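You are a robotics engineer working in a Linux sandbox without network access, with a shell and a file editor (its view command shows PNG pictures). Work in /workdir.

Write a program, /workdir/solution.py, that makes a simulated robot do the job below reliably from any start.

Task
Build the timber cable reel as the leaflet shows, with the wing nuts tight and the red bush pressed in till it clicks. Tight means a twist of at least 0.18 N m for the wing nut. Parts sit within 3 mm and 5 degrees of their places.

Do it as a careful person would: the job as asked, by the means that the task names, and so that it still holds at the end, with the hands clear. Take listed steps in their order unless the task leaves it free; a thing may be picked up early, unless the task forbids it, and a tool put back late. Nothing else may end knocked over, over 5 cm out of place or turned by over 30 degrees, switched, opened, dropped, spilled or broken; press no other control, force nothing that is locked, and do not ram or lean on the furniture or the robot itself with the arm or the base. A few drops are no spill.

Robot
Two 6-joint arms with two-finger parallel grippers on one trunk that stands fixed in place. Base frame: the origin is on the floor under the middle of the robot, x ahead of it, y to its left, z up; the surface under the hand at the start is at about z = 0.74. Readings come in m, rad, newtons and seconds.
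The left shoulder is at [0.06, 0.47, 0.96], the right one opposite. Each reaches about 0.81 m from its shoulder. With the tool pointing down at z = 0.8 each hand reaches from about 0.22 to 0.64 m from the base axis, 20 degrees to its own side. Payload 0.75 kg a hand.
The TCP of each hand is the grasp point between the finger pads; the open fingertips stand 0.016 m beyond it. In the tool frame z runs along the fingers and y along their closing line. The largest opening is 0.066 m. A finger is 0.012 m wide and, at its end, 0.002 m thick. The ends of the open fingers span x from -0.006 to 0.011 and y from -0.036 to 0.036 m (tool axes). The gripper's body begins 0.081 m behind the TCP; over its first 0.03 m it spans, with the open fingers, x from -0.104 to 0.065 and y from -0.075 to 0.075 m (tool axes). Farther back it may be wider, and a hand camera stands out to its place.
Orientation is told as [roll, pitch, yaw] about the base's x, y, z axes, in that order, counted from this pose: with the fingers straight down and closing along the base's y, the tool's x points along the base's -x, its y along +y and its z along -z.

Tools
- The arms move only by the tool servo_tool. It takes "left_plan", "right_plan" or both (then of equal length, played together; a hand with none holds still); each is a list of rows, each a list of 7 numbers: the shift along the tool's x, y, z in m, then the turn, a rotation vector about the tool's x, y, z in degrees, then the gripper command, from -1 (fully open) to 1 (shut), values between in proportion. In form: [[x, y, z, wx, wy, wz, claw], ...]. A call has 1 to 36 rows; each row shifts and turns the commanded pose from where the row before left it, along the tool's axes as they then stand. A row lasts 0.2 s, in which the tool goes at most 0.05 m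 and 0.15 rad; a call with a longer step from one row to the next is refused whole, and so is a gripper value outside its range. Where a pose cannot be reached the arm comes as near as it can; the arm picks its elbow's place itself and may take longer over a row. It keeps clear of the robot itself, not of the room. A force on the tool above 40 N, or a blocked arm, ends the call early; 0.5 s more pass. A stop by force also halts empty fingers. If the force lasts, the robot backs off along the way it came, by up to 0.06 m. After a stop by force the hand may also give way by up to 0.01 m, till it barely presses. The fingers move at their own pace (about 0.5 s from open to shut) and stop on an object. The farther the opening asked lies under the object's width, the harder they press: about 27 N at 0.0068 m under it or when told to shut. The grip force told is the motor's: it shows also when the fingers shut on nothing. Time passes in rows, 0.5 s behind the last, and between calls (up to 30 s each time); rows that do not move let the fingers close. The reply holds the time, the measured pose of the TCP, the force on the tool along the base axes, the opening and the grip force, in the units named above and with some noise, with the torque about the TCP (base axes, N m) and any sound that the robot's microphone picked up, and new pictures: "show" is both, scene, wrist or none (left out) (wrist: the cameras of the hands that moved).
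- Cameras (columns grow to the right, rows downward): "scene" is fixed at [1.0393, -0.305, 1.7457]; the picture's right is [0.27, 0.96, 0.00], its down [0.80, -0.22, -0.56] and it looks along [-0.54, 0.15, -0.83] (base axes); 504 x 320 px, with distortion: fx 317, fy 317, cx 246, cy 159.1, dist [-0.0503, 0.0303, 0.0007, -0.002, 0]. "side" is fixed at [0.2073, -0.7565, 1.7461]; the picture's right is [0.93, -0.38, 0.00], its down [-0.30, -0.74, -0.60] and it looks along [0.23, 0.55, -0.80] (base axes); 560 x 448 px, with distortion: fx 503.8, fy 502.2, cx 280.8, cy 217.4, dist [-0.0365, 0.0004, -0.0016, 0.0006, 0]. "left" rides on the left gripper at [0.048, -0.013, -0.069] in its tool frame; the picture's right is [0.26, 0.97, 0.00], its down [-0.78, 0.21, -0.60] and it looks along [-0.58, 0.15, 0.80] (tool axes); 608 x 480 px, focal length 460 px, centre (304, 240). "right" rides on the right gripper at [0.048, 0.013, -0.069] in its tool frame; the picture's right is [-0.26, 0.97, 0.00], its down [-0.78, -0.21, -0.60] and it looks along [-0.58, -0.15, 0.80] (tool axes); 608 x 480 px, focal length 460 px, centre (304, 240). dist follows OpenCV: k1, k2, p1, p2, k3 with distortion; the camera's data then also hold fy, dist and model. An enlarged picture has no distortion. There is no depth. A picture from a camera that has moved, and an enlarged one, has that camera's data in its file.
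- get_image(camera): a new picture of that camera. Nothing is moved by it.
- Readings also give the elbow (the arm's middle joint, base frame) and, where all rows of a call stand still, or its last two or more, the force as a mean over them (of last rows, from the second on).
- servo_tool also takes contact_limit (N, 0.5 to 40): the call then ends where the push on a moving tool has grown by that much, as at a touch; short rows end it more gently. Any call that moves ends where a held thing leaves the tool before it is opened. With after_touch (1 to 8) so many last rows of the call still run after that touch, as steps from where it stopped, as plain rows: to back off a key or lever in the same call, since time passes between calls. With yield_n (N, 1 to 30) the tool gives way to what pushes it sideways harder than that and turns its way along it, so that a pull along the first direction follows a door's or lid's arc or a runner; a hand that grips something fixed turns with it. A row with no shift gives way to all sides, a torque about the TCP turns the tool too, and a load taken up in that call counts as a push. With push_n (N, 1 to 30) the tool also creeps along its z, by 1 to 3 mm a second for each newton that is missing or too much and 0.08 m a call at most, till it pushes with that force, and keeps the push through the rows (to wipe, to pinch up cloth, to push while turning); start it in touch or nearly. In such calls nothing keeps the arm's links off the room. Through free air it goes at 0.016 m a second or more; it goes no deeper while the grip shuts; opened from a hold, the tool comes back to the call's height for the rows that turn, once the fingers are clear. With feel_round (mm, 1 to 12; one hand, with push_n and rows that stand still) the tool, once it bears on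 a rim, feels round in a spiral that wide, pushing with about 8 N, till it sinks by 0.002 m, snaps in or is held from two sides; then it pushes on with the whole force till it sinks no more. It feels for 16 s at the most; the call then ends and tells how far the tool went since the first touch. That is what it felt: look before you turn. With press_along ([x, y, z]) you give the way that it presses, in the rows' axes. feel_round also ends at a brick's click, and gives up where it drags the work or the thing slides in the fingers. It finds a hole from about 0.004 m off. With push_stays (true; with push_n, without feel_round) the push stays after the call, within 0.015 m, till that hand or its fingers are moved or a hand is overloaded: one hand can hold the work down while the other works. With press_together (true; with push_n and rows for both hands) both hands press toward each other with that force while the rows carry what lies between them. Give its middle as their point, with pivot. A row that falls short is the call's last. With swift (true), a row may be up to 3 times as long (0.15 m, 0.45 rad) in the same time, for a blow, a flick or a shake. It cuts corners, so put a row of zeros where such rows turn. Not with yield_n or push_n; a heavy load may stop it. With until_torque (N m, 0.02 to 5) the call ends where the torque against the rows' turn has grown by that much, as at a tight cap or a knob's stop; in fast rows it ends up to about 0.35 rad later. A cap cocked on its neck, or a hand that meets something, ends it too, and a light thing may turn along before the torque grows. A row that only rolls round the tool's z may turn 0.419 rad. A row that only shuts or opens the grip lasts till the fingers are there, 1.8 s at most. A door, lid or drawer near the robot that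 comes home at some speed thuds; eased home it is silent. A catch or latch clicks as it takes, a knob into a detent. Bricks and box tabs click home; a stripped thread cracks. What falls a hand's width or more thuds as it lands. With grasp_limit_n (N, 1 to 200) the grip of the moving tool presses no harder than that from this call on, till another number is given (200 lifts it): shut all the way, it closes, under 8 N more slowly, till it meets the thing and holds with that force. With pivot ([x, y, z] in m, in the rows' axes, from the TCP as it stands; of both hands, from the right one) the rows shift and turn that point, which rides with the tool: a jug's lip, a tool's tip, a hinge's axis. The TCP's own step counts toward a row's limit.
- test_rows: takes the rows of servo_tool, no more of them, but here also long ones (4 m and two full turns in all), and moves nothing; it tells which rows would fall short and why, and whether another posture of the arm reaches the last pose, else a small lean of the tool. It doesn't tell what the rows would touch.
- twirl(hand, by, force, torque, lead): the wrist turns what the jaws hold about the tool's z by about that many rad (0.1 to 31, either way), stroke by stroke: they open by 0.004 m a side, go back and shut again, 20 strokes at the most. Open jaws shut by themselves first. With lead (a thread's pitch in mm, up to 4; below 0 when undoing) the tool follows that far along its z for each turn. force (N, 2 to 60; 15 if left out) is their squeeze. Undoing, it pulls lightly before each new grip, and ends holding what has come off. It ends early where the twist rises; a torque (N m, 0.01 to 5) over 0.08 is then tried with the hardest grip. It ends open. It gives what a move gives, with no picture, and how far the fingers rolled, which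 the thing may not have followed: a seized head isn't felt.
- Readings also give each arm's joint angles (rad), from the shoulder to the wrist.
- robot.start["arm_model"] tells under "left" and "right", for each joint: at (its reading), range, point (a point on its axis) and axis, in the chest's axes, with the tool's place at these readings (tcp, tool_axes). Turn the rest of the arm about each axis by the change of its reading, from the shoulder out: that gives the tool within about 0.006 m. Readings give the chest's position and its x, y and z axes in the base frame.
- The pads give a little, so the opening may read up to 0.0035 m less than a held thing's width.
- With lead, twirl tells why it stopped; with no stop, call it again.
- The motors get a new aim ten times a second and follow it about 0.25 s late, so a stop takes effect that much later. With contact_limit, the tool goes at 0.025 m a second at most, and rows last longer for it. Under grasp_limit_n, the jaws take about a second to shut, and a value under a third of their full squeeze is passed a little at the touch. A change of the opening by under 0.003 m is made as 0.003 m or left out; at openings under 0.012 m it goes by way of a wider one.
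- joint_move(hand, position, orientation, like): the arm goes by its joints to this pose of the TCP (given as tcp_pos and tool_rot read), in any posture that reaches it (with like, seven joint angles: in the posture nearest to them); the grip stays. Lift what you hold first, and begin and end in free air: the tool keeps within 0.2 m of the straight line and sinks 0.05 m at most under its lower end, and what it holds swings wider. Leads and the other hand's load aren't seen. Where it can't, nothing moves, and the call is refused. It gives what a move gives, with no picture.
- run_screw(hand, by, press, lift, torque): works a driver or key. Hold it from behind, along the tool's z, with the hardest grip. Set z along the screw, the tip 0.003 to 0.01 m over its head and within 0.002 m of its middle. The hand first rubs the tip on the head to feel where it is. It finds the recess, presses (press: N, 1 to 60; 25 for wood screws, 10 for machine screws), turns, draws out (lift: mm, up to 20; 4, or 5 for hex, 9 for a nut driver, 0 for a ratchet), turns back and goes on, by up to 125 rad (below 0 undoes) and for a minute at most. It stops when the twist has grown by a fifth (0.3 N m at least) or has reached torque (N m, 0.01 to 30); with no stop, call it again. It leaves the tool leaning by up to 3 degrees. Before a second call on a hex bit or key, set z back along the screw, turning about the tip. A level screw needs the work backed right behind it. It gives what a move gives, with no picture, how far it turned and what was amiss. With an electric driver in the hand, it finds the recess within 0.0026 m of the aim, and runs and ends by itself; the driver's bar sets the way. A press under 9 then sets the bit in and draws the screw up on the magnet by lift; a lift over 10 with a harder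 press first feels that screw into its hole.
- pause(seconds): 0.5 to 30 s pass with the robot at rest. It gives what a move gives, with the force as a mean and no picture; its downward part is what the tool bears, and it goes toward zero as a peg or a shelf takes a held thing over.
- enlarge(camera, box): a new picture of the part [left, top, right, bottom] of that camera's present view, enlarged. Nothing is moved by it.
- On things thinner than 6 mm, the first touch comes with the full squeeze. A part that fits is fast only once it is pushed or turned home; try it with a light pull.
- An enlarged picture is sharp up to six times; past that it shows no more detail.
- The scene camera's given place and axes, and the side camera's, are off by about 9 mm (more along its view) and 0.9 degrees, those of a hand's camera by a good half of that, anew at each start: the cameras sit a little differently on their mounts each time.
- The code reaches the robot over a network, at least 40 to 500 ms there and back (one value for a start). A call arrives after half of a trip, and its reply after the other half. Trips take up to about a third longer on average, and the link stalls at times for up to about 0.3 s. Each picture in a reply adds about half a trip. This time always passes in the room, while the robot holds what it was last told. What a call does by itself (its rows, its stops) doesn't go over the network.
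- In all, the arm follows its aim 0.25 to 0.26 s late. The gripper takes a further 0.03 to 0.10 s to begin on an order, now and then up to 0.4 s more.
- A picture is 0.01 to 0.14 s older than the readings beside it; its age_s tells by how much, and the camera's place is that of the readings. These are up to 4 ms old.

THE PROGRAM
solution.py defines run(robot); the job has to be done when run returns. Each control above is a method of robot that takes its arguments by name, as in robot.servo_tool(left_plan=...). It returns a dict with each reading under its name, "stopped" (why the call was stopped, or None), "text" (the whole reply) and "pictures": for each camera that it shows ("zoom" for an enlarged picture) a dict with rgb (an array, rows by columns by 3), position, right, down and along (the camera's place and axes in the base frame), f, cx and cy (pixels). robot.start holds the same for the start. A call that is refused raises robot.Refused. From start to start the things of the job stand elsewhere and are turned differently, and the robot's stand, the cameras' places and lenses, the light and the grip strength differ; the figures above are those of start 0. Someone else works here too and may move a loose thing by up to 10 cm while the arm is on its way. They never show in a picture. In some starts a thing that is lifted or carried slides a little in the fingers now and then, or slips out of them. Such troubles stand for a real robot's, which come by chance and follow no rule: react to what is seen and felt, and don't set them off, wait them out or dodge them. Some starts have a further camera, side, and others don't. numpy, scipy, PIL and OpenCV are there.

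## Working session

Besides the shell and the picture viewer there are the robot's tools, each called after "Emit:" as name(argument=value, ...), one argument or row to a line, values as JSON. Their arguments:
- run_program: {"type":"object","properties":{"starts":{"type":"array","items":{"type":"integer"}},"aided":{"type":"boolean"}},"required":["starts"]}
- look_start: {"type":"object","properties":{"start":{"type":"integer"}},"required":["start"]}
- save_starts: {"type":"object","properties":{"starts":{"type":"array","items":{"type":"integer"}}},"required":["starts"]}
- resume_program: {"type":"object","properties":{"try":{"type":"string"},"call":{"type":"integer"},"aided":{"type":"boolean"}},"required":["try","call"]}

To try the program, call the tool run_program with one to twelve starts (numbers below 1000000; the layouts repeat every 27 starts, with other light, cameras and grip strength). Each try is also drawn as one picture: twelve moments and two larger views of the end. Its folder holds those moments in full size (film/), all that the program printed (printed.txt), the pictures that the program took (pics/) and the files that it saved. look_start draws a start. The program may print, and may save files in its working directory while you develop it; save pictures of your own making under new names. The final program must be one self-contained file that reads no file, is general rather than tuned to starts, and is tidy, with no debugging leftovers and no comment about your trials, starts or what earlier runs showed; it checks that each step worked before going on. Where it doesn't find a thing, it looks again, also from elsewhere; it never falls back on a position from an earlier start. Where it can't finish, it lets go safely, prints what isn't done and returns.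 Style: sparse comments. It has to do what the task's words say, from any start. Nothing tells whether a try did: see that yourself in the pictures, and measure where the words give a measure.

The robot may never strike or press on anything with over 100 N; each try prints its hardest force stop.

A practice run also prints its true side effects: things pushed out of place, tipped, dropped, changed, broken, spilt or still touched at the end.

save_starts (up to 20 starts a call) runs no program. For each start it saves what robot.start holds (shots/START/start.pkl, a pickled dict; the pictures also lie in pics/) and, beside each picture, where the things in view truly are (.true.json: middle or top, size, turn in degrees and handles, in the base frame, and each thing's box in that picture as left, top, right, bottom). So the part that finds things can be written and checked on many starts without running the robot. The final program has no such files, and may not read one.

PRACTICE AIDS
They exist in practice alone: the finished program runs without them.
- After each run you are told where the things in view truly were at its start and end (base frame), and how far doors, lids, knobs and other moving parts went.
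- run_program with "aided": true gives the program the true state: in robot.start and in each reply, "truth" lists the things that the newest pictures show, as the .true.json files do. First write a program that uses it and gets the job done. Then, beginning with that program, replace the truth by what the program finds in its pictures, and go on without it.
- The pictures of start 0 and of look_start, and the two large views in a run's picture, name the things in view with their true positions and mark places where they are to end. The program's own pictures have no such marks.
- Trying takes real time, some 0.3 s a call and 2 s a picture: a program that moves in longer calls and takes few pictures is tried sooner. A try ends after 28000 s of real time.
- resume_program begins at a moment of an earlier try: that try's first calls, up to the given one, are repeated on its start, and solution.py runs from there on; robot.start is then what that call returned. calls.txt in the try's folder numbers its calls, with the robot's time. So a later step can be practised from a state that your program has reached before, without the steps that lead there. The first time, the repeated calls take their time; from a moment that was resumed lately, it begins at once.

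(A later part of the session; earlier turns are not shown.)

```bash
cd /workdir; cat src/g_hands.py
```

```text
# ---------------------------------------------------------------- handling

BACK = pose((0, 0, -45 * MM))
TURNS = np.arange(0, 360, 15) * DEG
UPPER_SEAT = flat(0, 0, DECK - PLY)
DECK_SHAPE = upper_flange().shape
for rod in RODS:
    rod_end(DECK_SHAPE, rod, PLY + 4 * MM, ROD_TOP - DECK + PLY)


class Lost(Trouble):
    """A part is not where it was thought to be."""

    def __init__(self, part, place):
        super().__init__('the %s was lost from sight' % part.kind.name)
        self.part, self.place = part, place


class Moved(Trouble):
    """The reel is not where it was thought to be."""

    def __init__(self):
        super().__init__('the reel was lost from sight')


class Workplace:
    """What stands on the bench, and the moves of the hands among it."""

    def __init__(self, robot):
        self.robot = robot
        self.right, self.left = self.arms = [Arm(robot, 'right'), Arm(robot, 'left')]
        self.bench, self.top, self.reel = Bench(), None, None
        self.ground = np.where(CELLS[..., 0] < 0.62, 0.16, 0.36).astype(np.float32)
        self.loose, self.built, self.views = [], [], []
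        self.misses = 0

    @property
    def decked(self):
        return any(kind is UPPER for kind, _ in self.built)

    def things(self, without=None):
        loose = [(part.kind.shape, part.T) for part in self.loose if part is not without and part is not self.right.part]
        return loose + [(kind.shape, self.reel @ seat) for kind, seat in self.built]

    def heights(self, without=None):
        reel = [] if self.reel is None else [(LOWER, self.reel)]
        return np.maximum(self.ground, paint(reel + self.things(without)))

    def final_heights(self, without=None):
        """The heights once the upper flange is on."""
        things = [(part.kind.shape, part.T) for part in self.loose if part is not without and part.kind in SMALL]
        return np.maximum(self.ground, paint(things + [(DECK_SHAPE, self.reel @ UPPER_SEAT)]))

    def access(self, arm, room, T, opening):
        """What it costs the arm to work at T; infinite where it cannot."""
        q = arm.solve(T, -0.035)
        if q is None:
            return np.inf
        cost = (np.arccos(np.clip(-T[2, 2], -1, 1)) ** 2 + 3 * max(0.55 - q[4], 0) + max(abs(q[3]) - 1.2, 0)
                + 0.02 * q[5] ** 2 + 4 * max(abs(q[5]) - 2.4, 0) + 3 * max(2.05 - arm.rest - q[2], 0)
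                + 30 * max(q[1] + 0.1 - arm.limits[1, 1], 0) + room.cost(T, opening))
        if cost == np.inf or any(arm.solve(U, -0.035) is None for U in (T @ BACK, moved(T, Z * 0.035))):
            return np.inf
        if any(meets_trunk(arm.chain(q)[0] @ back, opening, 4 * MM) for back in (np.eye(4), BACK)):
            return np.inf
        return cost if room.cost(T @ BACK, opening) < np.inf else np.inf

    def route(self, arm, goal, margin):
        """Joint readings that take the hand, and what it holds, over everything to the goal; or None."""
        room, start, end = Room(self.heights(arm.part)), arm.tool, arm.solve(goal, -0.06)
        cargo = np.zeros((1, 3)) if arm.part is None else put(arm.held, arm.part.kind.skin)
        opening = max(arm.width, arm.opening)

        def clearance(q, margin):
            T = arm.true(q)
            return room.over(np.vstack(hand_at(T, opening) + (put(T, cargo),)), margin)

        for height in [] if end is None else min(start[2, 3], goal[2, 3]) + np.arange(0, 0.33, 0.025):
            with contextlib.suppress(Trouble):
                up, down = arm.rise(start, height), arm.rise(goal, height)
                middle = arm.across(up[-1] if up else arm.q, down[-1] if down else end)
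                drawn_in = [(q, min(clearance(foot, 2), 0)) for foot, path in ((arm.q, up), (end, down)) for q in path
                            if norm((at(arm.true(q)) - at(arm.true(foot)))[:2]) > 5 * MM]
                if all(clearance(q, margin) > 0.8 * margin * MM for q in [up[-1] if up else arm.q] + middle):
                    if all(clearance(q, 2) > least for q, least in drawn_in) and not any(
                            meets_trunk(arm.chain(q)[0], opening, margin * MM / 2) for q in middle[:-1]):
                        return up + middle + down[-2::-1] + [end] * bool(down)

    def go(self, arm, goal, beside=False, **options):
        if not beside:
            self.park(self.left if arm is self.right else self.right)
        for _ in range(2):
            path = self.route(arm, goal, 20) or self.route(arm, goal, 10)
            if path is None:
                raise Trouble('the %s hand finds no free way' % arm.side)
            if arm.follow(path, **options):
                return
            self.check_hold(arm)
            if arm.reply['stopped']:
                break
        raise Trouble('the %s arm was stopped on its way' % arm.side)

    def park(self, arm):
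        if not arm.parked:
            self.go(arm, pose((0.2, -0.62 * arm.mirror, 1.03), downward(0.0)), beside=True)
            arm.parked = True

    def view_of(self, arm, target, distance, turn=0.0, lean=-0.3, **options):
        """A picture of the target from about that far above it, or None if the arm cannot get one."""
        room, choices = Room(self.heights(arm.part) + 0.03), []
        for yaw, pitch in itertools.product((0, 0.5, -0.5, 1.1, -1.1), np.arange(-0.4, 0.9, 0.2)):
            T = arm.viewpoint(target, downward(bearing(target - arm.base) + turn + yaw, pitch), distance, 150)
            if arm.solve(T, 0.03) is not None and room.cost(T, OPENING) == 0:
                choices.append((abs(yaw) * 0.4 + abs(pitch - lean), T))
        if not choices:
            return None
        arm.opening = OPENING if arm.part is None else 0
        self.go(arm, min(choices, key=first)[1], rest=1, show='wrist', **options)
        return arm.look()

    def see(self, view, part, reach=10 * MM):
        """The part's pose as this picture has it, or None."""
        kind, others = part.kind, self.things(part)
        guess = best_pose([view], kind.shape, part.variants(), square(reach, max(1.2 * MM, reach / 10)), 3, others)[1]
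        guess = best_pose([view], kind.shape, [guess], square(reach / 8, reach / 24), 2, others)[1]
        tilt = 0.008 if part.rest is kind.rests[0] else 0.1
        spread = [5 * MM, 5 * MM, 5 * MM, tilt, tilt, 0.01 if kind.is_round and tilt < 0.01 else 0.15]
        towards = unit(view.eye - part.middle)
        fits = [Fit([view], kind.shape, moved(guess, towards * d * MM), spread, (9, 5, 3, 2), others, pivot=kind.middle)
                for d in (0, -5, 5)]
        fit = max(fits, key=lambda fit: fit.share)
        log('  see', kind.name, round(fit.share, 2), fit.seen, gap(fit.T, part.T) * 1e3)
        snap('see', view, [(kind.shape, fit.T)], others)
        if fit.share > 0.5 and fit.seen > 25:
            return ranged(fit.T, part.T, kind.grasps[0].contact, view.eye, np.array([1, 1, 1.2 * MM]))

    def see_reel(self, view, held=(), reach=6 * MM):
        """The reel's pose as this picture has it, or None."""
        shape, seat = (DECK_SHAPE, UPPER_SEAT) if self.decked else (LOWER, np.eye(4))
        others = [thing for thing in self.things(view.arm.part) if thing[0] is not UPPER.shape or not self.decked]
        others += list(held)
        guess = best_pose([view], shape, [self.reel @ seat], square(reach, max(1.5 * MM, reach / 12)), 3, others)[1]
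        fits = [Fit([view], shape, T, [4 * MM, 4 * MM, 3 * MM, 0.006, 0.006, 0.03], (8, 5, 3, 2), others, pivot=Z * PLY)
                for T in (guess, self.reel @ seat)]
        fit = max(fits, key=lambda fit: fit.share)
        log('  reel', round(fit.share, 2), fit.seen, gap(fit.T, self.reel @ seat) * 1e3)
        snap('reel', view, [(shape, fit.T)] + list(held), others)
        unmoved = fit.seen > 40 and norm(at(fit.T) - at(self.reel @ seat)) < 3 * MM
        return fit.T @ inv(seat) if fit.share > (0.55 if unmoved else 0.68) and fit.seen > 15 else None

    def see_held(self, arm, view):
        """Finds how the part lies in the fingers: as it was taken, slid down or turned."""
        self.check_hold(arm)
        kind, contact, axes = arm.part.kind, arm.grasp.contact, view.tool[:3, :3]
        shape, known, closing = kind.close_up, view.tool @ arm.held, axes[:, 1]
        down, expected = unit(np.cross(closing, np.cross(closing, Z))), max(len(view.edges(shape, known)[0]), 16)
        spread = np.array([2 * MM, 0.8 * MM, 3 * MM, 0.012, 0.012, 0.015])
        spread[3::2] += 0.1 * np.abs(arm.held[::2, 2]) * (kind is NUT)

        def best_fit(starts, play):
            fits = [Fit([view], shape, T, spread + np.eye(6)[4] * play, (12, 7, 4, 2.5), axes=axes, pivot=contact, blunt=2)
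                    for T in starts]
            return max(((fit.share * min(1.2 * fit.seen / expected, 1), fit.T) for fit in fits), key=first)

        slides = np.array([down * s + axes[:, 0] * x for s in np.arange(0, 20, 1.5) for x in (-1.5, 0, 1.5)]) * MM
        straight = best_fit([known, best_pose([view], shape, [known], slides, 4)[1]], 0)
        turns = [nudge(known @ pose(contact), np.r_[0, 0, 0, closing * a * DEG]) @ pose(-contact)
                 for a in np.r_[-24:-4:4, -4:4:2, 4:25:4]]
        turns = [best_pose([view], shape, [T], square(15 * MM, 1.5 * MM) @ axes[:, [0, 2, 1]].T, 4) for T in turns]
        turned = best_fit([T for _, T in [straight] + sorted(turns, key=first)[-3:]], 0.03)
        score, found = turned if turned[0] > straight[0] + (0.16 if kind is not NUT else 0.08) else straight
        slid = (put(found, contact) - put(known, contact)) @ down
        prior, upright = moved(known, down * slid * (slid > 3 * MM)), abs(gap(found, known)[3:] @ closing) < 0.075
        if upright:
            found = Fit([view], shape, found, spread, (5, 3), axes=axes, prior=prior, pivot=contact, blunt=6).T
        found = ranged(found, prior, contact, view.eye, np.array([1.5, 1, 2.5]) * MM, axes)
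        log('  held', [round(straight[0], 2), round(turned[0], 2)], expected, gap(inv(view.tool) @ found @ pose(contact), arm.held @ pose(contact)) * 1e3)
        snap('held', view, [(shape, found)], (), arm)
        if score > (0.4 if upright else 0.58):
            arm.held = inv(view.tool) @ found
        return kind.shape, view.tool @ arm.held

    def check_hold(self, arm):
        if arm.part is not None and not -5 * MM < arm.width - arm.grasp.width < 2 * MM:
            part, place = arm.part, at(arm.tool)
            log('  width', arm.width)
            if arm.width > 2 * MM:
                raise Trouble('the %s sits badly in the fingers' % part.kind.name)
            arm.part, arm.load = None, 0.0
            raise Lost(part, place)

    def hold_on(self, part, seen, grasp):
        """The tool's pose for that grasp, and whether the fingertips then stand on the part's support."""
        resting = part.seated(seen, part.support)
        rolled = rotvec(seen[:3, :3] @ resting[:3, :3].T)
        goal = nudge(seen @ pose(grasp.contact), np.r_[0, 0, 0, -0.4 * rolled]) @ pose(-grasp.contact) @ grasp.T
        tips = put(goal, np.vstack(fingers(FINGER, grasp.opening)))
        lowest = tips[tips[:, 2].argmin()]
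        floor = BENCH + self.heights(part)[cell_of(lowest)] + put(seen, part.kind.middle)[2] - part.middle[2]
        return moved(goal, Z * max(floor - lowest[2], 0)), lowest[2] < floor + 1.5 * MM

    def pick(self, arm, part, grasp):
        kind = part.kind
        log('pick', arm.side, kind.name, at(part.T) * 1e3, 'tilt', round(grasp.tilt / DEG), 'q', arm.solve(part.T @ grasp.T))
        part.failed.append(grasp)
        arm.opening = grasp.opening
        self.go(arm, part.T @ grasp.T @ BACK, rest=1, show='wrist')
        seen = self.see(arm.look(), part)
        seen = self.see(arm.look(), part, 25 * MM) if seen is None else seen
        if seen is None:
            raise Lost(part, part.middle)
        goal, flush = self.hold_on(part, seen, grasp)
        part.T = part.seated(seen, part.support)
        arm.glide(goal @ pose((0, 0, -10 * MM)), 0.018)
        arm.settle(goal @ pose((0, 0, -10 * MM)), within=1.3 * MM, upright=3 * MM, tries=3)
        if flush:
            arm.touch_down(goal)
        else:
            arm.glide(goal, 0.01)
            arm.settle(goal, within=1.3 * MM, upright=min(1.2 * MM + kind.radius / 40, 2.5 * MM), tries=4)
        miss = gap(arm.tool, goal)
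        if norm(miss[:3]) > 5 * MM:
            raise Trouble('the fingers do not get round the %s' % kind.name)
        arm.opening = 0
        arm.send([np.zeros(6)] * 2)
        contact = put(inv(arm.tool) @ seen, grasp.contact) * (1, 0, 1)
        R = (inv(arm.tool) @ seen)[:3, :3]
        R = R if kind is NUT else swing(R @ grasp.T[:3, 1], Y) @ R
        arm.part, arm.grasp, arm.held = part, grasp, pose(contact - R @ grasp.contact, R)
        log('  grip', round(arm.width * 1e3, 1), arm.reply[arm.side + '_grasp_force'], miss * 1e3)
        if not -grasp.give - 0.3 * MM * (len(part.failed) - 1) < arm.width - grasp.width < 1.7 * MM:
            arm.part = None
            raise Trouble('the fingers missed the %s' % kind.name)
        lifted = arm.raised(arm.tool, arm.tool[2, 3] + 0.03)
        arm.load = kind.weight
        arm.glide(lifted, 0.012)
        self.check_hold(arm)

    def let_go(self, arm, room=6 * MM):
        """Opens the fingers and draws them back; gives the pose that the part had."""
        T, start = arm.tool @ arm.held, arm.tool
        arm.grip(min(arm.grasp.width + 2 * room, OPENING))
        arm.part, arm.load = None, 0.0
        arm.glide(arm.raised(start @ BACK, 0), 0.015)
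        return T

    def resting(self, arm, room, goal):
        """The tool's pose that rests the held part at the goal, raised where the fingertips reach lower."""
        tool = goal @ inv(arm.held)
        return moved(tool, Z * np.clip(-room.over(hand_at(tool, arm.grasp.opening)[0], 2), 0, 5 * MM))

    def set_down(self, arm, goal, rest):
        part, room = arm.part, Room(self.heights(arm.part))
        log('set', arm.side, at(goal) * 1e3, 'q', arm.solve(goal @ inv(arm.held)))
        self.go(arm, arm.raised(moved(goal @ inv(arm.held), Z * 0.03), 0), rest=1, show='wrist')
        self.see_held(arm, arm.look())
        tool = self.resting(arm, room, goal)
        if room.over(np.vstack(hand_at(tool, arm.width)), 2) < -2 * MM:
            raise Trouble('the %s has turned in the fingers' % part.kind.name)
        arm.glide(moved(tool, Z * 7 * MM), 0.015)
        arm.settle(moved(tool, Z * 7 * MM), within=3 * MM, upright=3 * MM, tries=2)
        arm.touch_down(tool)
        self.check_hold(arm)
        part.rest, part.failed = rest, []
        part.T = part.seated(self.let_go(arm), (goal @ inv(rest.T))[2, 3])

    def spots(self, part, arms, taken=None, count=16):
        """Free places for the part within reach of those arms, with their costs."""
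        heights, radius = self.heights(part), part.rest.extent if part.kind is not TUBE else 0.013
        if part.kind in SMALL and taken is None:
            heights = np.maximum(heights, self.final_heights(part))
        allowed = self.top & (True if taken is None else ~taken)
        on_board = allowed & (np.abs(heights - BOARD_TOP) < 0.5 * MM) & (part.kind in SMALL)
        free, levels = np.maximum(depth_in(allowed & (heights == 0)), depth_in(on_board)), on_board * BOARD_TOP
        cost = 25 * np.maximum(radius + 0.035 - free, 0) + 6 * np.maximum(0.1 - depth_in(heights < 0.06), 0)
        cost[free < radius + 0.008] = np.inf
        if self.decked and part.kind in (WASHER, NUT):
            deck = (np.abs(distance_to(at(self.reel)) - 0.099) < CELL) & (grown(heights, 0.028) < DECK + 3 * MM)
            cost[deck], levels[deck] = 0, DECK
        rank = cost + 8 * np.maximum(0.28 - CELLS[..., 0], 0)
        for arm in arms:
            span = distance_to(arm.base)
            rank += (10 if arm is self.right else 5) * np.maximum(span - 0.5, 0) + 5 * np.maximum(0.4 - span, 0)
            rank[span > 0.75] = np.inf
        found = []
        while len(found) < count and rank.min() < np.inf:
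            best = np.unravel_index(rank.argmin(), rank.shape)
            found.append((float(cost[best] + rank[best]) / 2, np.r_[CELLS[best], BENCH + levels[best]]))
            rank[distance_to(CELLS[best]) < 0.03] = np.inf
        return found

    def takes(self, arm, room, part, grasps):
        costs = [(self.access(arm, room, part.T @ grasp.T, grasp.opening) + grasp.cost + 2 * part.failed.count(grasp), grasp)
                 for grasp in grasps]
        return sorted((pair for pair in costs if pair[0] < np.inf), key=first)

    def best_move(self, arm, room, part, grasps, goals, leaning=1.65, opening=None, onward=None):
        """The cost, grasp and goal of the easiest way to take the part to one of the (cost, pose) goals."""
        choices, later = [], {}
        for cost, grasp in self.takes(arm, room, part, grasps):
            for k, (more, goal) in enumerate(goals):
                tilt = np.arccos(np.clip(-goal[2, :3] @ grasp.T[:3, 2], -1, 1))
                choices += [(cost + more + tilt ** 2, cost + more, grasp, goal, k)] * bool(tilt < leaning)
        best = np.inf, None, None
        for least, cost, grasp, goal, k in sorted(choices, key=first)[:8000]:
            if least > best[0] - 0.25 or len(later) > 24 and best[0] < 6:
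                break
            if least + later.get(k, 0) < best[0]:
                cost += self.access(arm, room, goal @ grasp.T, opening or grasp.opening)
                if cost < best[0] and onward and k not in later:
                    later[k] = onward(goal)
                if cost + later.get(k, 0) < best[0]:
                    best = cost + later.get(k, 0), grasp, goal
        return best

    def plan_shift(self, part, use=None, taken=None):
        """The best way to move the part off the taken cells, or else to where its use costs least."""
        kind, room, plans = part.kind, Room(self.heights(part)), []
        steep = [grasp for grasp in kind.grasps if grasp.tilt < 1.1]

        def onward(rest, goal):
            there = Part(kind, goal, rest)
            if rest is part.rest and norm(there.middle - part.middle) < 0.02 and norm(gap(goal, part.T)[3:]) < 0.5:
                return np.inf
            cost = use(room, there)[0] if use and rest is kind.rests[0] else np.inf
            if cost < 3:
                return 0.8 * cost
            arms = [self.right] if rest is kind.rests[0] and taken is None else self.arms
            again = min([cost for arm in arms for cost, _ in self.takes(arm, room, there, steep)] + [np.inf])
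            return 0.8 * min(cost, again + (3 + part.hops) * bool(use and rest is kind.rests[0]))

        for arm in self.arms:
            if norm((part.middle - arm.base)[:2]) < 0.8:
                spots = self.spots(part, {arm, self.right} if taken is None else {arm}, taken)
                for rest in {kind.rests[0], part.rest}:
                    extra = (rest is not kind.rests[0]) * (2.5 + part.hops) + 0.6 * (arm is self.left)
                    goals = [(cost + extra, flat(*spot, yaw) @ rest.T) for cost, spot in spots for yaw in TURNS]
                    cost, grasp, goal = self.best_move(arm, room, part, kind.grasps, goals,
                                                       onward=functools.partial(onward, rest))
                    plans += [(cost, arm, grasp, goal, rest)] * bool(cost < np.inf)
        log('shift', part.kind.name, [(plan[1].side, round(float(plan[0]), 2)) for plan in plans])
        return min(plans, key=first)[1:] if plans else None

    def shift(self, part, use=None, taken=None):
        """Moves the part to a better place. False if there is no way to."""
        plan = self.plan_shift(part, use, taken)
        if plan:
            arm, grasp, goal, rest = plan
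            self.pick(arm, part, grasp)
            self.set_down(arm, goal, rest)
            part.hops += 1
        return bool(plan)

    def free_hemmed_in(self):
        """Moves a small part that the finished reel would make hard to get at. False if there is none."""
        def effort(part, heights):
            room = Room(heights)
            return min([cost for arm in self.arms for cost, _ in self.takes(arm, room, part, part.kind.grasps)] + [9])

        for part in self.loose:
            if part.kind in SMALL and part.hops + len(part.failed) < 2:
                later = effort(part, self.final_heights(part))
                if later > 2.2 and effort(part, self.heights(part)) < later - 1 and self.shift(part):
                    return True
        return False
```

```bash
cd /workdir; cat src/h_survey.py src/x_dev.py
```

```text
# ---------------------------------------------------------------- getting ready

LOOKOUTS = [(0.52, 0.22), (0.44, 0.16), (0.24, 0.16), (0.2, 0.34), (0.28, 0.4), (0.44, 0.4), (0.48, 0.58), (0.36, 0.58)]
AS_LAID_OUT = {TUBE: (0, 0), STAVE: (0, 6), UPPER: (0, 0), WASHER: (0, 16), NUT: (1, 3), BUSH: (0, 0)}
WITHIN_REACH = 0.478


class Site(Workplace):
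    """Finds the parts and brings the lower flange within the right arm's reach."""

    def lookouts(self, arm):
        return [np.array([x, -y * arm.mirror, BENCH]) for x, y in LOOKOUTS]

    def reel_guesses(self):
        for arm in self.arms:
            self.park(arm)
        cameras = [name for name in ('scene', 'side') if name in self.robot.start['pictures']]
        views = [View(self.robot.get_image(camera=name)['pictures'][name]) for name in cameras]
        yield from sorted((disc for view in views for disc in wooden_discs(view)), key=lambda disc: -disc[0])
        for arm in self.arms:
            for target in self.lookouts(arm):
                view = self.view_of(arm, target, 0.45)
                yield from wooden_discs(view) if view else []

    def first_sight(self):
        for _, guess in self.reel_guesses():
            view = self.view_of(self.right, at(guess), 0.38)
            fit = view and rough_lower(view, guess, 0.08)
            log('first sight', at(guess), fit and fit.share)
            if fit and fit.share > 0.62 and fit.seen > 150:
                return view, fit.T
        raise Trouble('the lower flange was not found')

    def calibrate(self, attempt):
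        calibration = Calibration(self.arms, None)
        calibration.add(*self.first_sight())
        for arm in self.arms:
            views = [view for view in calibration.sightings if view.arm is arm]
            for seed, count in enumerate((8, 4, 0)):
                if not count:
                    raise Trouble('the sightings of the lower flange do not agree')
                for q in calibration.stations(arm, Room(self.ground), count, seed + 3 * attempt):
                    self.go(arm, arm.true(q), rest=1, show='wrist')
                    views.append(arm.look())
                    fit = rough_lower(views[-1], calibration.flange, 0.06)
                    log('  station', round(fit.share, 2), fit.seen, gap(fit.T, calibration.flange) * 1e3)
                    views[-1].shed()
                    if fit.share > 0.65 and fit.seen > 150:
                        calibration.add(views[-1], fit.T)
                        calibration.solve()
                calibration.add_fingers(views)
                calibration.solve()
                arm.doubt = 13
                calibration.revise(views)
                calibration.solve()
                misses = calibration.misses([arm])
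                log('calibrated', arm.side, len(misses), np.linalg.norm(misses, axis=-1), arm.error * 1e3, at(calibration.flange) * 1e3)
                if sum(norm(miss) < 6 for miss in misses) >= max(7, 0.75 * len(misses)):
                    break
            self.views += views + self.overview(arm)
        self.reel = calibration.flange

    def overview(self, arm, turn=0.0, distance=0.42):
        views = [view for view in (self.view_of(arm, target, distance, turn) for target in self.lookouts(arm)) if view]
        for view in views:
            view.wide = True
        return views

    def placed(self, kind):
        return [part for part in self.loose if part.kind is kind]

    def missing(self, kind):
        return kind.count - len(self.placed(kind)) - sum(other is kind for other, _ in self.built)

    def is_new(self, part):
        known = [other.middle for other in self.placed(part.kind)]
        known += [put(self.reel @ seat, kind.middle) for kind, seat in self.built if kind is part.kind]
        return all(norm((part.middle - middle)[:2]) > min(part.kind.radius, 0.02) for middle in known)

    def enter(self, parts):
        """Takes up those of the found parts that are not yet known."""
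        for part in parts:
            log('  found', part.kind.name, round(part.score, 2), part.middle * 1e3, part.kind.rests.index(part.rest), self.is_new(part))
            if self.is_new(part) and part.score > 0.36 and self.missing(part.kind) > 0:
                self.loose.append(part)

    def survey(self):
        for attempt in range(3):
            try:
                self.views = []
                self.calibrate(attempt)
                break
            except Trouble:
                if attempt == 2:
                    raise
        for view in self.views:
            view.refresh()
        for arm in self.arms:
            self.bench.learn_tint([view for view in self.views if view.arm is arm and not view.wide], self.reel)
        views = [view for view in self.views if view.wide]
        for attempt in range(3):
            for kind, (rest, support) in AS_LAID_OUT.items():
                if self.missing(kind):
                    self.enter(find_parts(views, kind, [kind.rests[rest]], [BENCH + support * MM]))
            if attempt == 2 or not any(self.missing(kind) for kind in KINDS):
                break
            views = [view for view in self.views if not view.wide]
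            if attempt:
                views = self.overview(self.left, 0.9, 0.36) + self.overview(self.right, -0.9, 0.36)
                self.views += views
        while self.views:
            self.bench.add(self.views.pop())
        self.map_ground()

    def map_ground(self):
        """Places the stave rack and the washer board by what stands on them, and the leaflet."""
        staves, washers = (np.array([part.middle for part in self.placed(kind)]) for kind in (STAVE, WASHER))
        if len(staves) < 5 or len(washers) < 2:
            raise Trouble('the staves and washers were not found')
        yaw = np.angle(np.sum([np.exp(2j * yaw_of(part.T)) for part in self.placed(STAVE)]) * -1) / 2
        spread = staves @ rot(Z * yaw)
        rack = flat(*(rot(Z * yaw) @ (spread.min(0) + spread.max(0)) / 2)[:2], BENCH, yaw)
        offset = np.median(put(inv(rack), washers)[:, 0])
        holders = paint([(RACK, rack), (BOARD, rack @ flat(offset, 0, 0, np.pi * (offset > 0)))])
        self.top = self.bench.top(np.maximum(holders, paint([(LOWER, self.reel)] + self.things())) > 0)
        self.ground = np.maximum(holders, self.bench.leaflet(self.top))
        for part in self.placed(NUT):
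            under = np.median(holders[cell_of(put(part.T, NUT.skin))])
            part.T = part.seated(part.T, BENCH + min(under, 8 * MM))
        log('rack', at(rack) * 1e3, yaw / DEG, offset)

    def sweep(self, target):
        """The cells that the lower flange passes on its way to the target."""
        start, way = at(self.reel)[:2], (target - at(self.reel))[:2]
        share = np.clip((CELLS - start) @ way / (way @ way + 1e-9), 0, 1)
        return np.linalg.norm(CELLS - start - share[..., None] * way, axis=2) < RIM_RADIUS + 0.02

    def building_site(self):
        """The best place for the lower flange: near the right arm, with room left to hand parts over."""
        here, small = at(self.reel), [part for part in self.loose if part.kind is not UPPER]
        fixed = np.maximum(self.ground, paint([(UPPER.shape, part.T) for part in self.placed(UPPER)])) > 0
        clear, inside = depth_in(~fixed), depth_in(self.top)
        free = depth_in(self.top & ~fixed & (paint(self.things()) == 0))
        handover = (12 * np.maximum(distance_to(self.right.base) - 0.5, 0) + 25 * np.maximum(0.06 - free, 0)
                    + 5 * np.maximum(distance_to(self.left.base) - 0.5, 0) + 9 * (free < 0.04))
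        places, handover = CELLS[::3, ::3][handover[::3, ::3] < 4], handover[::3, ::3][handover[::3, ::3] < 4]
        choices = []
        for span, turn in itertools.product(np.arange(0.42, 0.475, 0.01), np.arange(-0.5, 0.5, 0.015)):
            target = self.right.base * (1, 1, 0) + span * heading(bearing(here - self.right.base) + turn) + Z * BENCH
            path = here + np.linspace(0, 1, 30)[:, None] * (target - here)
            room = clear[cell_of(path)]
            if inside[cell_of(target)] > 0.1 and room.min() > min(room[0] - 3 * MM, 0.128):
                blockers = sum(np.linalg.norm(path - part.middle, axis=1).min() < 0.165 for part in small if part.kind is not STAVE)
                passing = np.min(handover[np.linalg.norm(places - target[:2], axis=1) > 0.175], initial=4)
                cost = (3 * norm(target - here) + 0.3 * blockers + passing + 15 * max(span - 0.455, 0)
                        + 30 * max(0.145 - room[-1], 0) + 30 * max(0.125 - inside[cell_of(target)], 0))
                choices.append((cost, target))
        if not choices:
            raise Trouble('there is no room for the reel within reach')
        log('site', *min(choices, key=first))
        return min(choices, key=first)[1]

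    def bring_near(self):
        """One step toward the building site: a part out of the way, or a pull on the flange."""
        target = self.building_site()
        swept = self.sweep(target)
        for part in self.loose:
            if part.kind not in (UPPER, STAVE) and swept[cell_of(put(part.T, part.kind.skin))].any():
                if self.ground[cell_of(part.middle)] == 0 and self.shift(part, taken=grown(swept.astype(np.uint8), 0.02) > 0):
                    return
        self.drag(target)

    def drag(self, target):
        arm, room, way = self.right, Room(self.heights()), target - at(self.reel)
        choices = []
        for rod, turn, pitch in itertools.product(RODS, (0, 0.8, -0.8), (0, 0.25, 0.5, 0.75)):
            R = downward(bearing(at(self.reel) - arm.base) + turn, pitch)
            T = pose(put(self.reel, rod + Z * (ROD_TOP - 0.022)) - R @ (PAD, 0, TIP - 6 * MM), R)
            cost = self.access(arm, room, T, 0.034) + self.access(arm, Room(self.ground), moved(T, way), 0.034)
            choices.append((cost - 2 * unit(self.reel[:3, :3] @ rod) @ unit(way), inv(self.reel) @ T))
        cost, hold = min(choices, key=first)
        if cost == np.inf:
            raise Trouble('no rod of the lower flange is within reach')
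        arm.opening = 0.034
        self.go(arm, self.reel @ hold @ BACK, rest=1, show='wrist')
        goal = self.sight_reel(arm.look()) @ hold
        if norm(target - at(self.reel) - way) < 0.01:
            arm.glide(goal, 0.015)
            arm.settle(goal, within=1.5 * MM, upright=4 * MM, tries=3)
            arm.opening = 0
            arm.send([np.zeros(6)] * 2)
            log('drag', way * 1e3, arm.width)
            if 3 * MM < arm.width < 11 * MM:
                start = arm.tool
                arm.glide(moved(start, way), 0.008)
                self.reel = moved(self.reel, (at(arm.tool) - at(start)) * (1, 1, 0))
            arm.grip(0.034)
            arm.glide(arm.raised(arm.tool @ BACK, 0), 0.015)
            self.find_reel()

    def find_reel(self):
        """Looks for the reel near its last place, and takes it to have turned by the least that fits."""
        shape, seat = (DECK_SHAPE, UPPER_SEAT) if self.decked else (LOWER, np.eye(4))
        for arm, turn in itertools.product([arm for arm in self.arms if arm.part is None], (0, 0.9, -0.9)):
            view = self.view_of(arm, at(self.reel @ seat), 0.36, turn)
            if view:
                T = best_pose([in_wood(view)], OUTLINE, [self.reel @ seat], square(0.13, 5 * MM), 5)[1]
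                T = Fit([view], RIM, T, [0.02, 0.02, 2 * MM, 0.01, 0.01, 0.001], (14, 8, 4, 2)).T
                turns = [flat(T[0, 3], T[1, 3], BENCH, yaw_of(self.reel) + a) for a in np.arange(-44, 45, 2) * DEG]
                scores = [best_pose([view], shape, [U @ seat], square(2 * MM, 2 * MM), 2.5, self.on_reel(U))[0] for U in turns]
                last, self.reel = self.reel, turns[int(np.argmax(scores))]
                try:
                    return self.sight_reel(view)
                except Moved:
                    self.reel = last
        raise Moved()

    def on_reel(self, reel):
        return [(kind.shape, reel @ seat) for kind, seat in self.built if kind is not UPPER]

    def sight_reel(self, view, held=(), reach=6 * MM):
        """The reel's pose as this picture has it; it is also kept for later."""
        seen = self.see_reel(view, held, reach)
        if seen is None:
            raise Moved()
        self.reel = flat(seen[0, 3], seen[1, 3], BENCH, yaw_of(seen))
        return seen

import sys, os, pickle, gzip, time, traceback
sys.path.insert(0, '/workdir/dev')
from hook import Logged
DEV = {}
def log(*a):
    r = DEV['robot']
    print('%d %.0f' % (r.n, r.clock), *a, file=DEV['f'], flush=True)
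def snap(tag, view, items, others=(), arm=None):
    if arm is not None:
        pickle.dump(dict(n=DEV['robot'].n, jpg=cv2.imencode('.jpg', view.rgb, [1, 97])[1], f=view.f, side=arm.side, q=view.q, error=arm.error, load=view.load, width=view.width, lens=arm.lens,
            kind=KINDS.index(arm.part.kind), grasp=arm.part.kind.grasps.index(arm.grasp), held=arm.held, truth=arm.reply.get('truth')), DEV['hf']); DEV['hf'].flush()
    img = np.ascontiguousarray(view.rgb[..., ::-1]).copy()
    img = cv2.resize(img, None, fx=1.5, fy=1.5, interpolation=cv2.INTER_CUBIC)
    for k, (s, T) in enumerate(items):
        for u in view.project(put(T, view.edges(s, T, others if k == 0 else ())[0])):
            cv2.circle(img, tuple(int(x) for x in np.round(((u + .5) * 1.5 - .5) * 16)), 16, [(0, 0, 255), (0, 255, 0)][k % 2], -1, cv2.LINE_AA, 4)
    cv2.putText(img, '%d %s' % (DEV['robot'].n, tag), (5, 22), 0, .8, (0, 255, 255), 2)
    os.makedirs('snaps', exist_ok=True)
    cv2.imwrite('snaps/%04d_%s.jpg' % (DEV['robot'].n, tag), img, [1, 85])
    DEV.setdefault('views', {})[DEV['robot'].n] = 1
    pickle.dump((DEV['robot'].n, tag, view.arm and (view.arm.side, view.arm.error, view.load), [T for _, T in items]), DEV['sf']); DEV['sf'].flush()
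def rep(tag, arm):
    if tag in ('shut',): return
    r = arm.reply
    log('   ', tag, 'p', at(arm.tool) * 1e3, 'q6 %.3f' % r['right_joint angles'][6], 'w %.1f' % (r['right_width'] * 1e3), 'F', r['right_contact_force'], 'Tz', r['right_wrist_torque'][2], r['stopped'], r.get('sound', ''), 'sl', arm.slack * 1e3,
          [(t['centre'], t['tilt'], t['yaw']) for t in r.get('truth', []) if ('nut' in t['name'] or 'bush' in t['name']) and t['centre'][2] > .85] if r['pictures'] else '')
def _ids():
    d = {}
    for i, k in enumerate(KINDS):
        d['k%d' % i] = k; d['s%d' % i] = k.shape
        for j, r in enumerate(k.rests): d['r%d_%d' % (i, j)] = r
        for j, g in enumerate(k.grasps): d['g%d_%d' % (i, j)] = g
    for c in (Job, Arm, Part, Bench, View): d['c' + c.__name__] = c
    return d
def save(job, name):
    ids = {id(v): k for k, v in _ids().items()}; ids[id(job.robot)] = 'robot'
    class P(pickle.Pickler):
        def persistent_id(s, o): return ids.get(id(o))
    keep = [(a, a.reply, a.looked) for a in job.arms]
    for a in job.arms: a.reply = {k: ({} if k == 'pictures' else v) for k, v in a.reply.items()}; a.looked = None
    b = job.bench; job.bench = copy.copy(b)
    job.bench.plain = b.plain.astype(np.float16)
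    os.makedirs('ck', exist_ok=True)
    with gzip.open(name, 'wb', 1) as f: P(f, 2).dump(job)
    job.bench = b
    for a, r, l in keep: a.reply, a.looked = r, l
def restore(name, robot):
    ids = _ids(); ids['robot'] = robot
    class U(pickle.Unpickler):
        def persistent_load(s, k): return ids[k]
    job = U(gzip.open(name)).load()
    b = job.bench; b.plain = b.plain.astype(float)
    return job
class Fake:
    def __init__(s, robot):
        s.start = pickle.load(open('/workdir/shots/0/start.pkl', 'rb'))
def run(robot):
    np.set_printoptions(precision=1, suppress=True, linewidth=190)
    resumed = robot.start['clock'] > 0
    n0 = 0
    if resumed:
        import glob
        key = np.array([robot.start['right_tcp_pos'][i] + robot.start['left_tcp_pos'][i] for i in (0, 1)])
        print('key', key * 1e3, robot.start['clock'])
        want = open('/workdir/dev/resume.txt').read().split()
        name = glob.glob('/workdir/runs/%s/ck/%04d_*.pkl' % (want[0], int(want[1])))[0]
        print(name)
        n0 = int(os.path.basename(name).split('_')[0])
    robot = Logged(robot, n0)
    DEV.update(robot=robot, f=open('dbg.txt', 'w'), sf=open('snaps.pkl', 'wb'), hf=open('held.pkl', 'wb'))
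    if resumed:
        job = restore(name, robot); log('resumed', name)
        for a in job.arms: a.read(robot.start)
        for p in job.loose:
            for k, v in Part(p.kind, p.T, p.rest).__dict__.items(): p.__dict__.setdefault(k, v)
        for k, v in Job(Fake(robot)).__dict__.items(): job.__dict__.setdefault(k, v)
    else:
        job = Job(robot)
    step = job.step
    def stepped():
        r = robot.last
        if job.top is not None and 'right_tcp_pos' in r and 'left_tcp_pos' in r:
            del job.step
            save(job, 'ck/%04d_%.4f_%.4f.pkl' % (robot.n, r['right_tcp_pos'][0] + r['left_tcp_pos'][0], r['right_tcp_pos'][1] + r['left_tcp_pos'][1]))
            job.step = stepped
        log('=== step', len(job.built), 'cpu', round(time.process_time()), 'pics', robot.npic)
        return step()
    job.step = stepped
    try:
        if 'experiment' in globals(): experiment(job)
        else:
            trouble = job.work()
            job.finish()
            print('Not done: %s (%s).' % (job.undone(), trouble) if trouble else 'The reel is built.')
    except BaseException:
        log(traceback.format_exc()); print(traceback.format_exc()[-300:])
    print('built', len(job.built), 'calls', robot.n, 'pics', robot.npic, 'cpu', round(time.process_time()), 'clock', robot.clock)
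```

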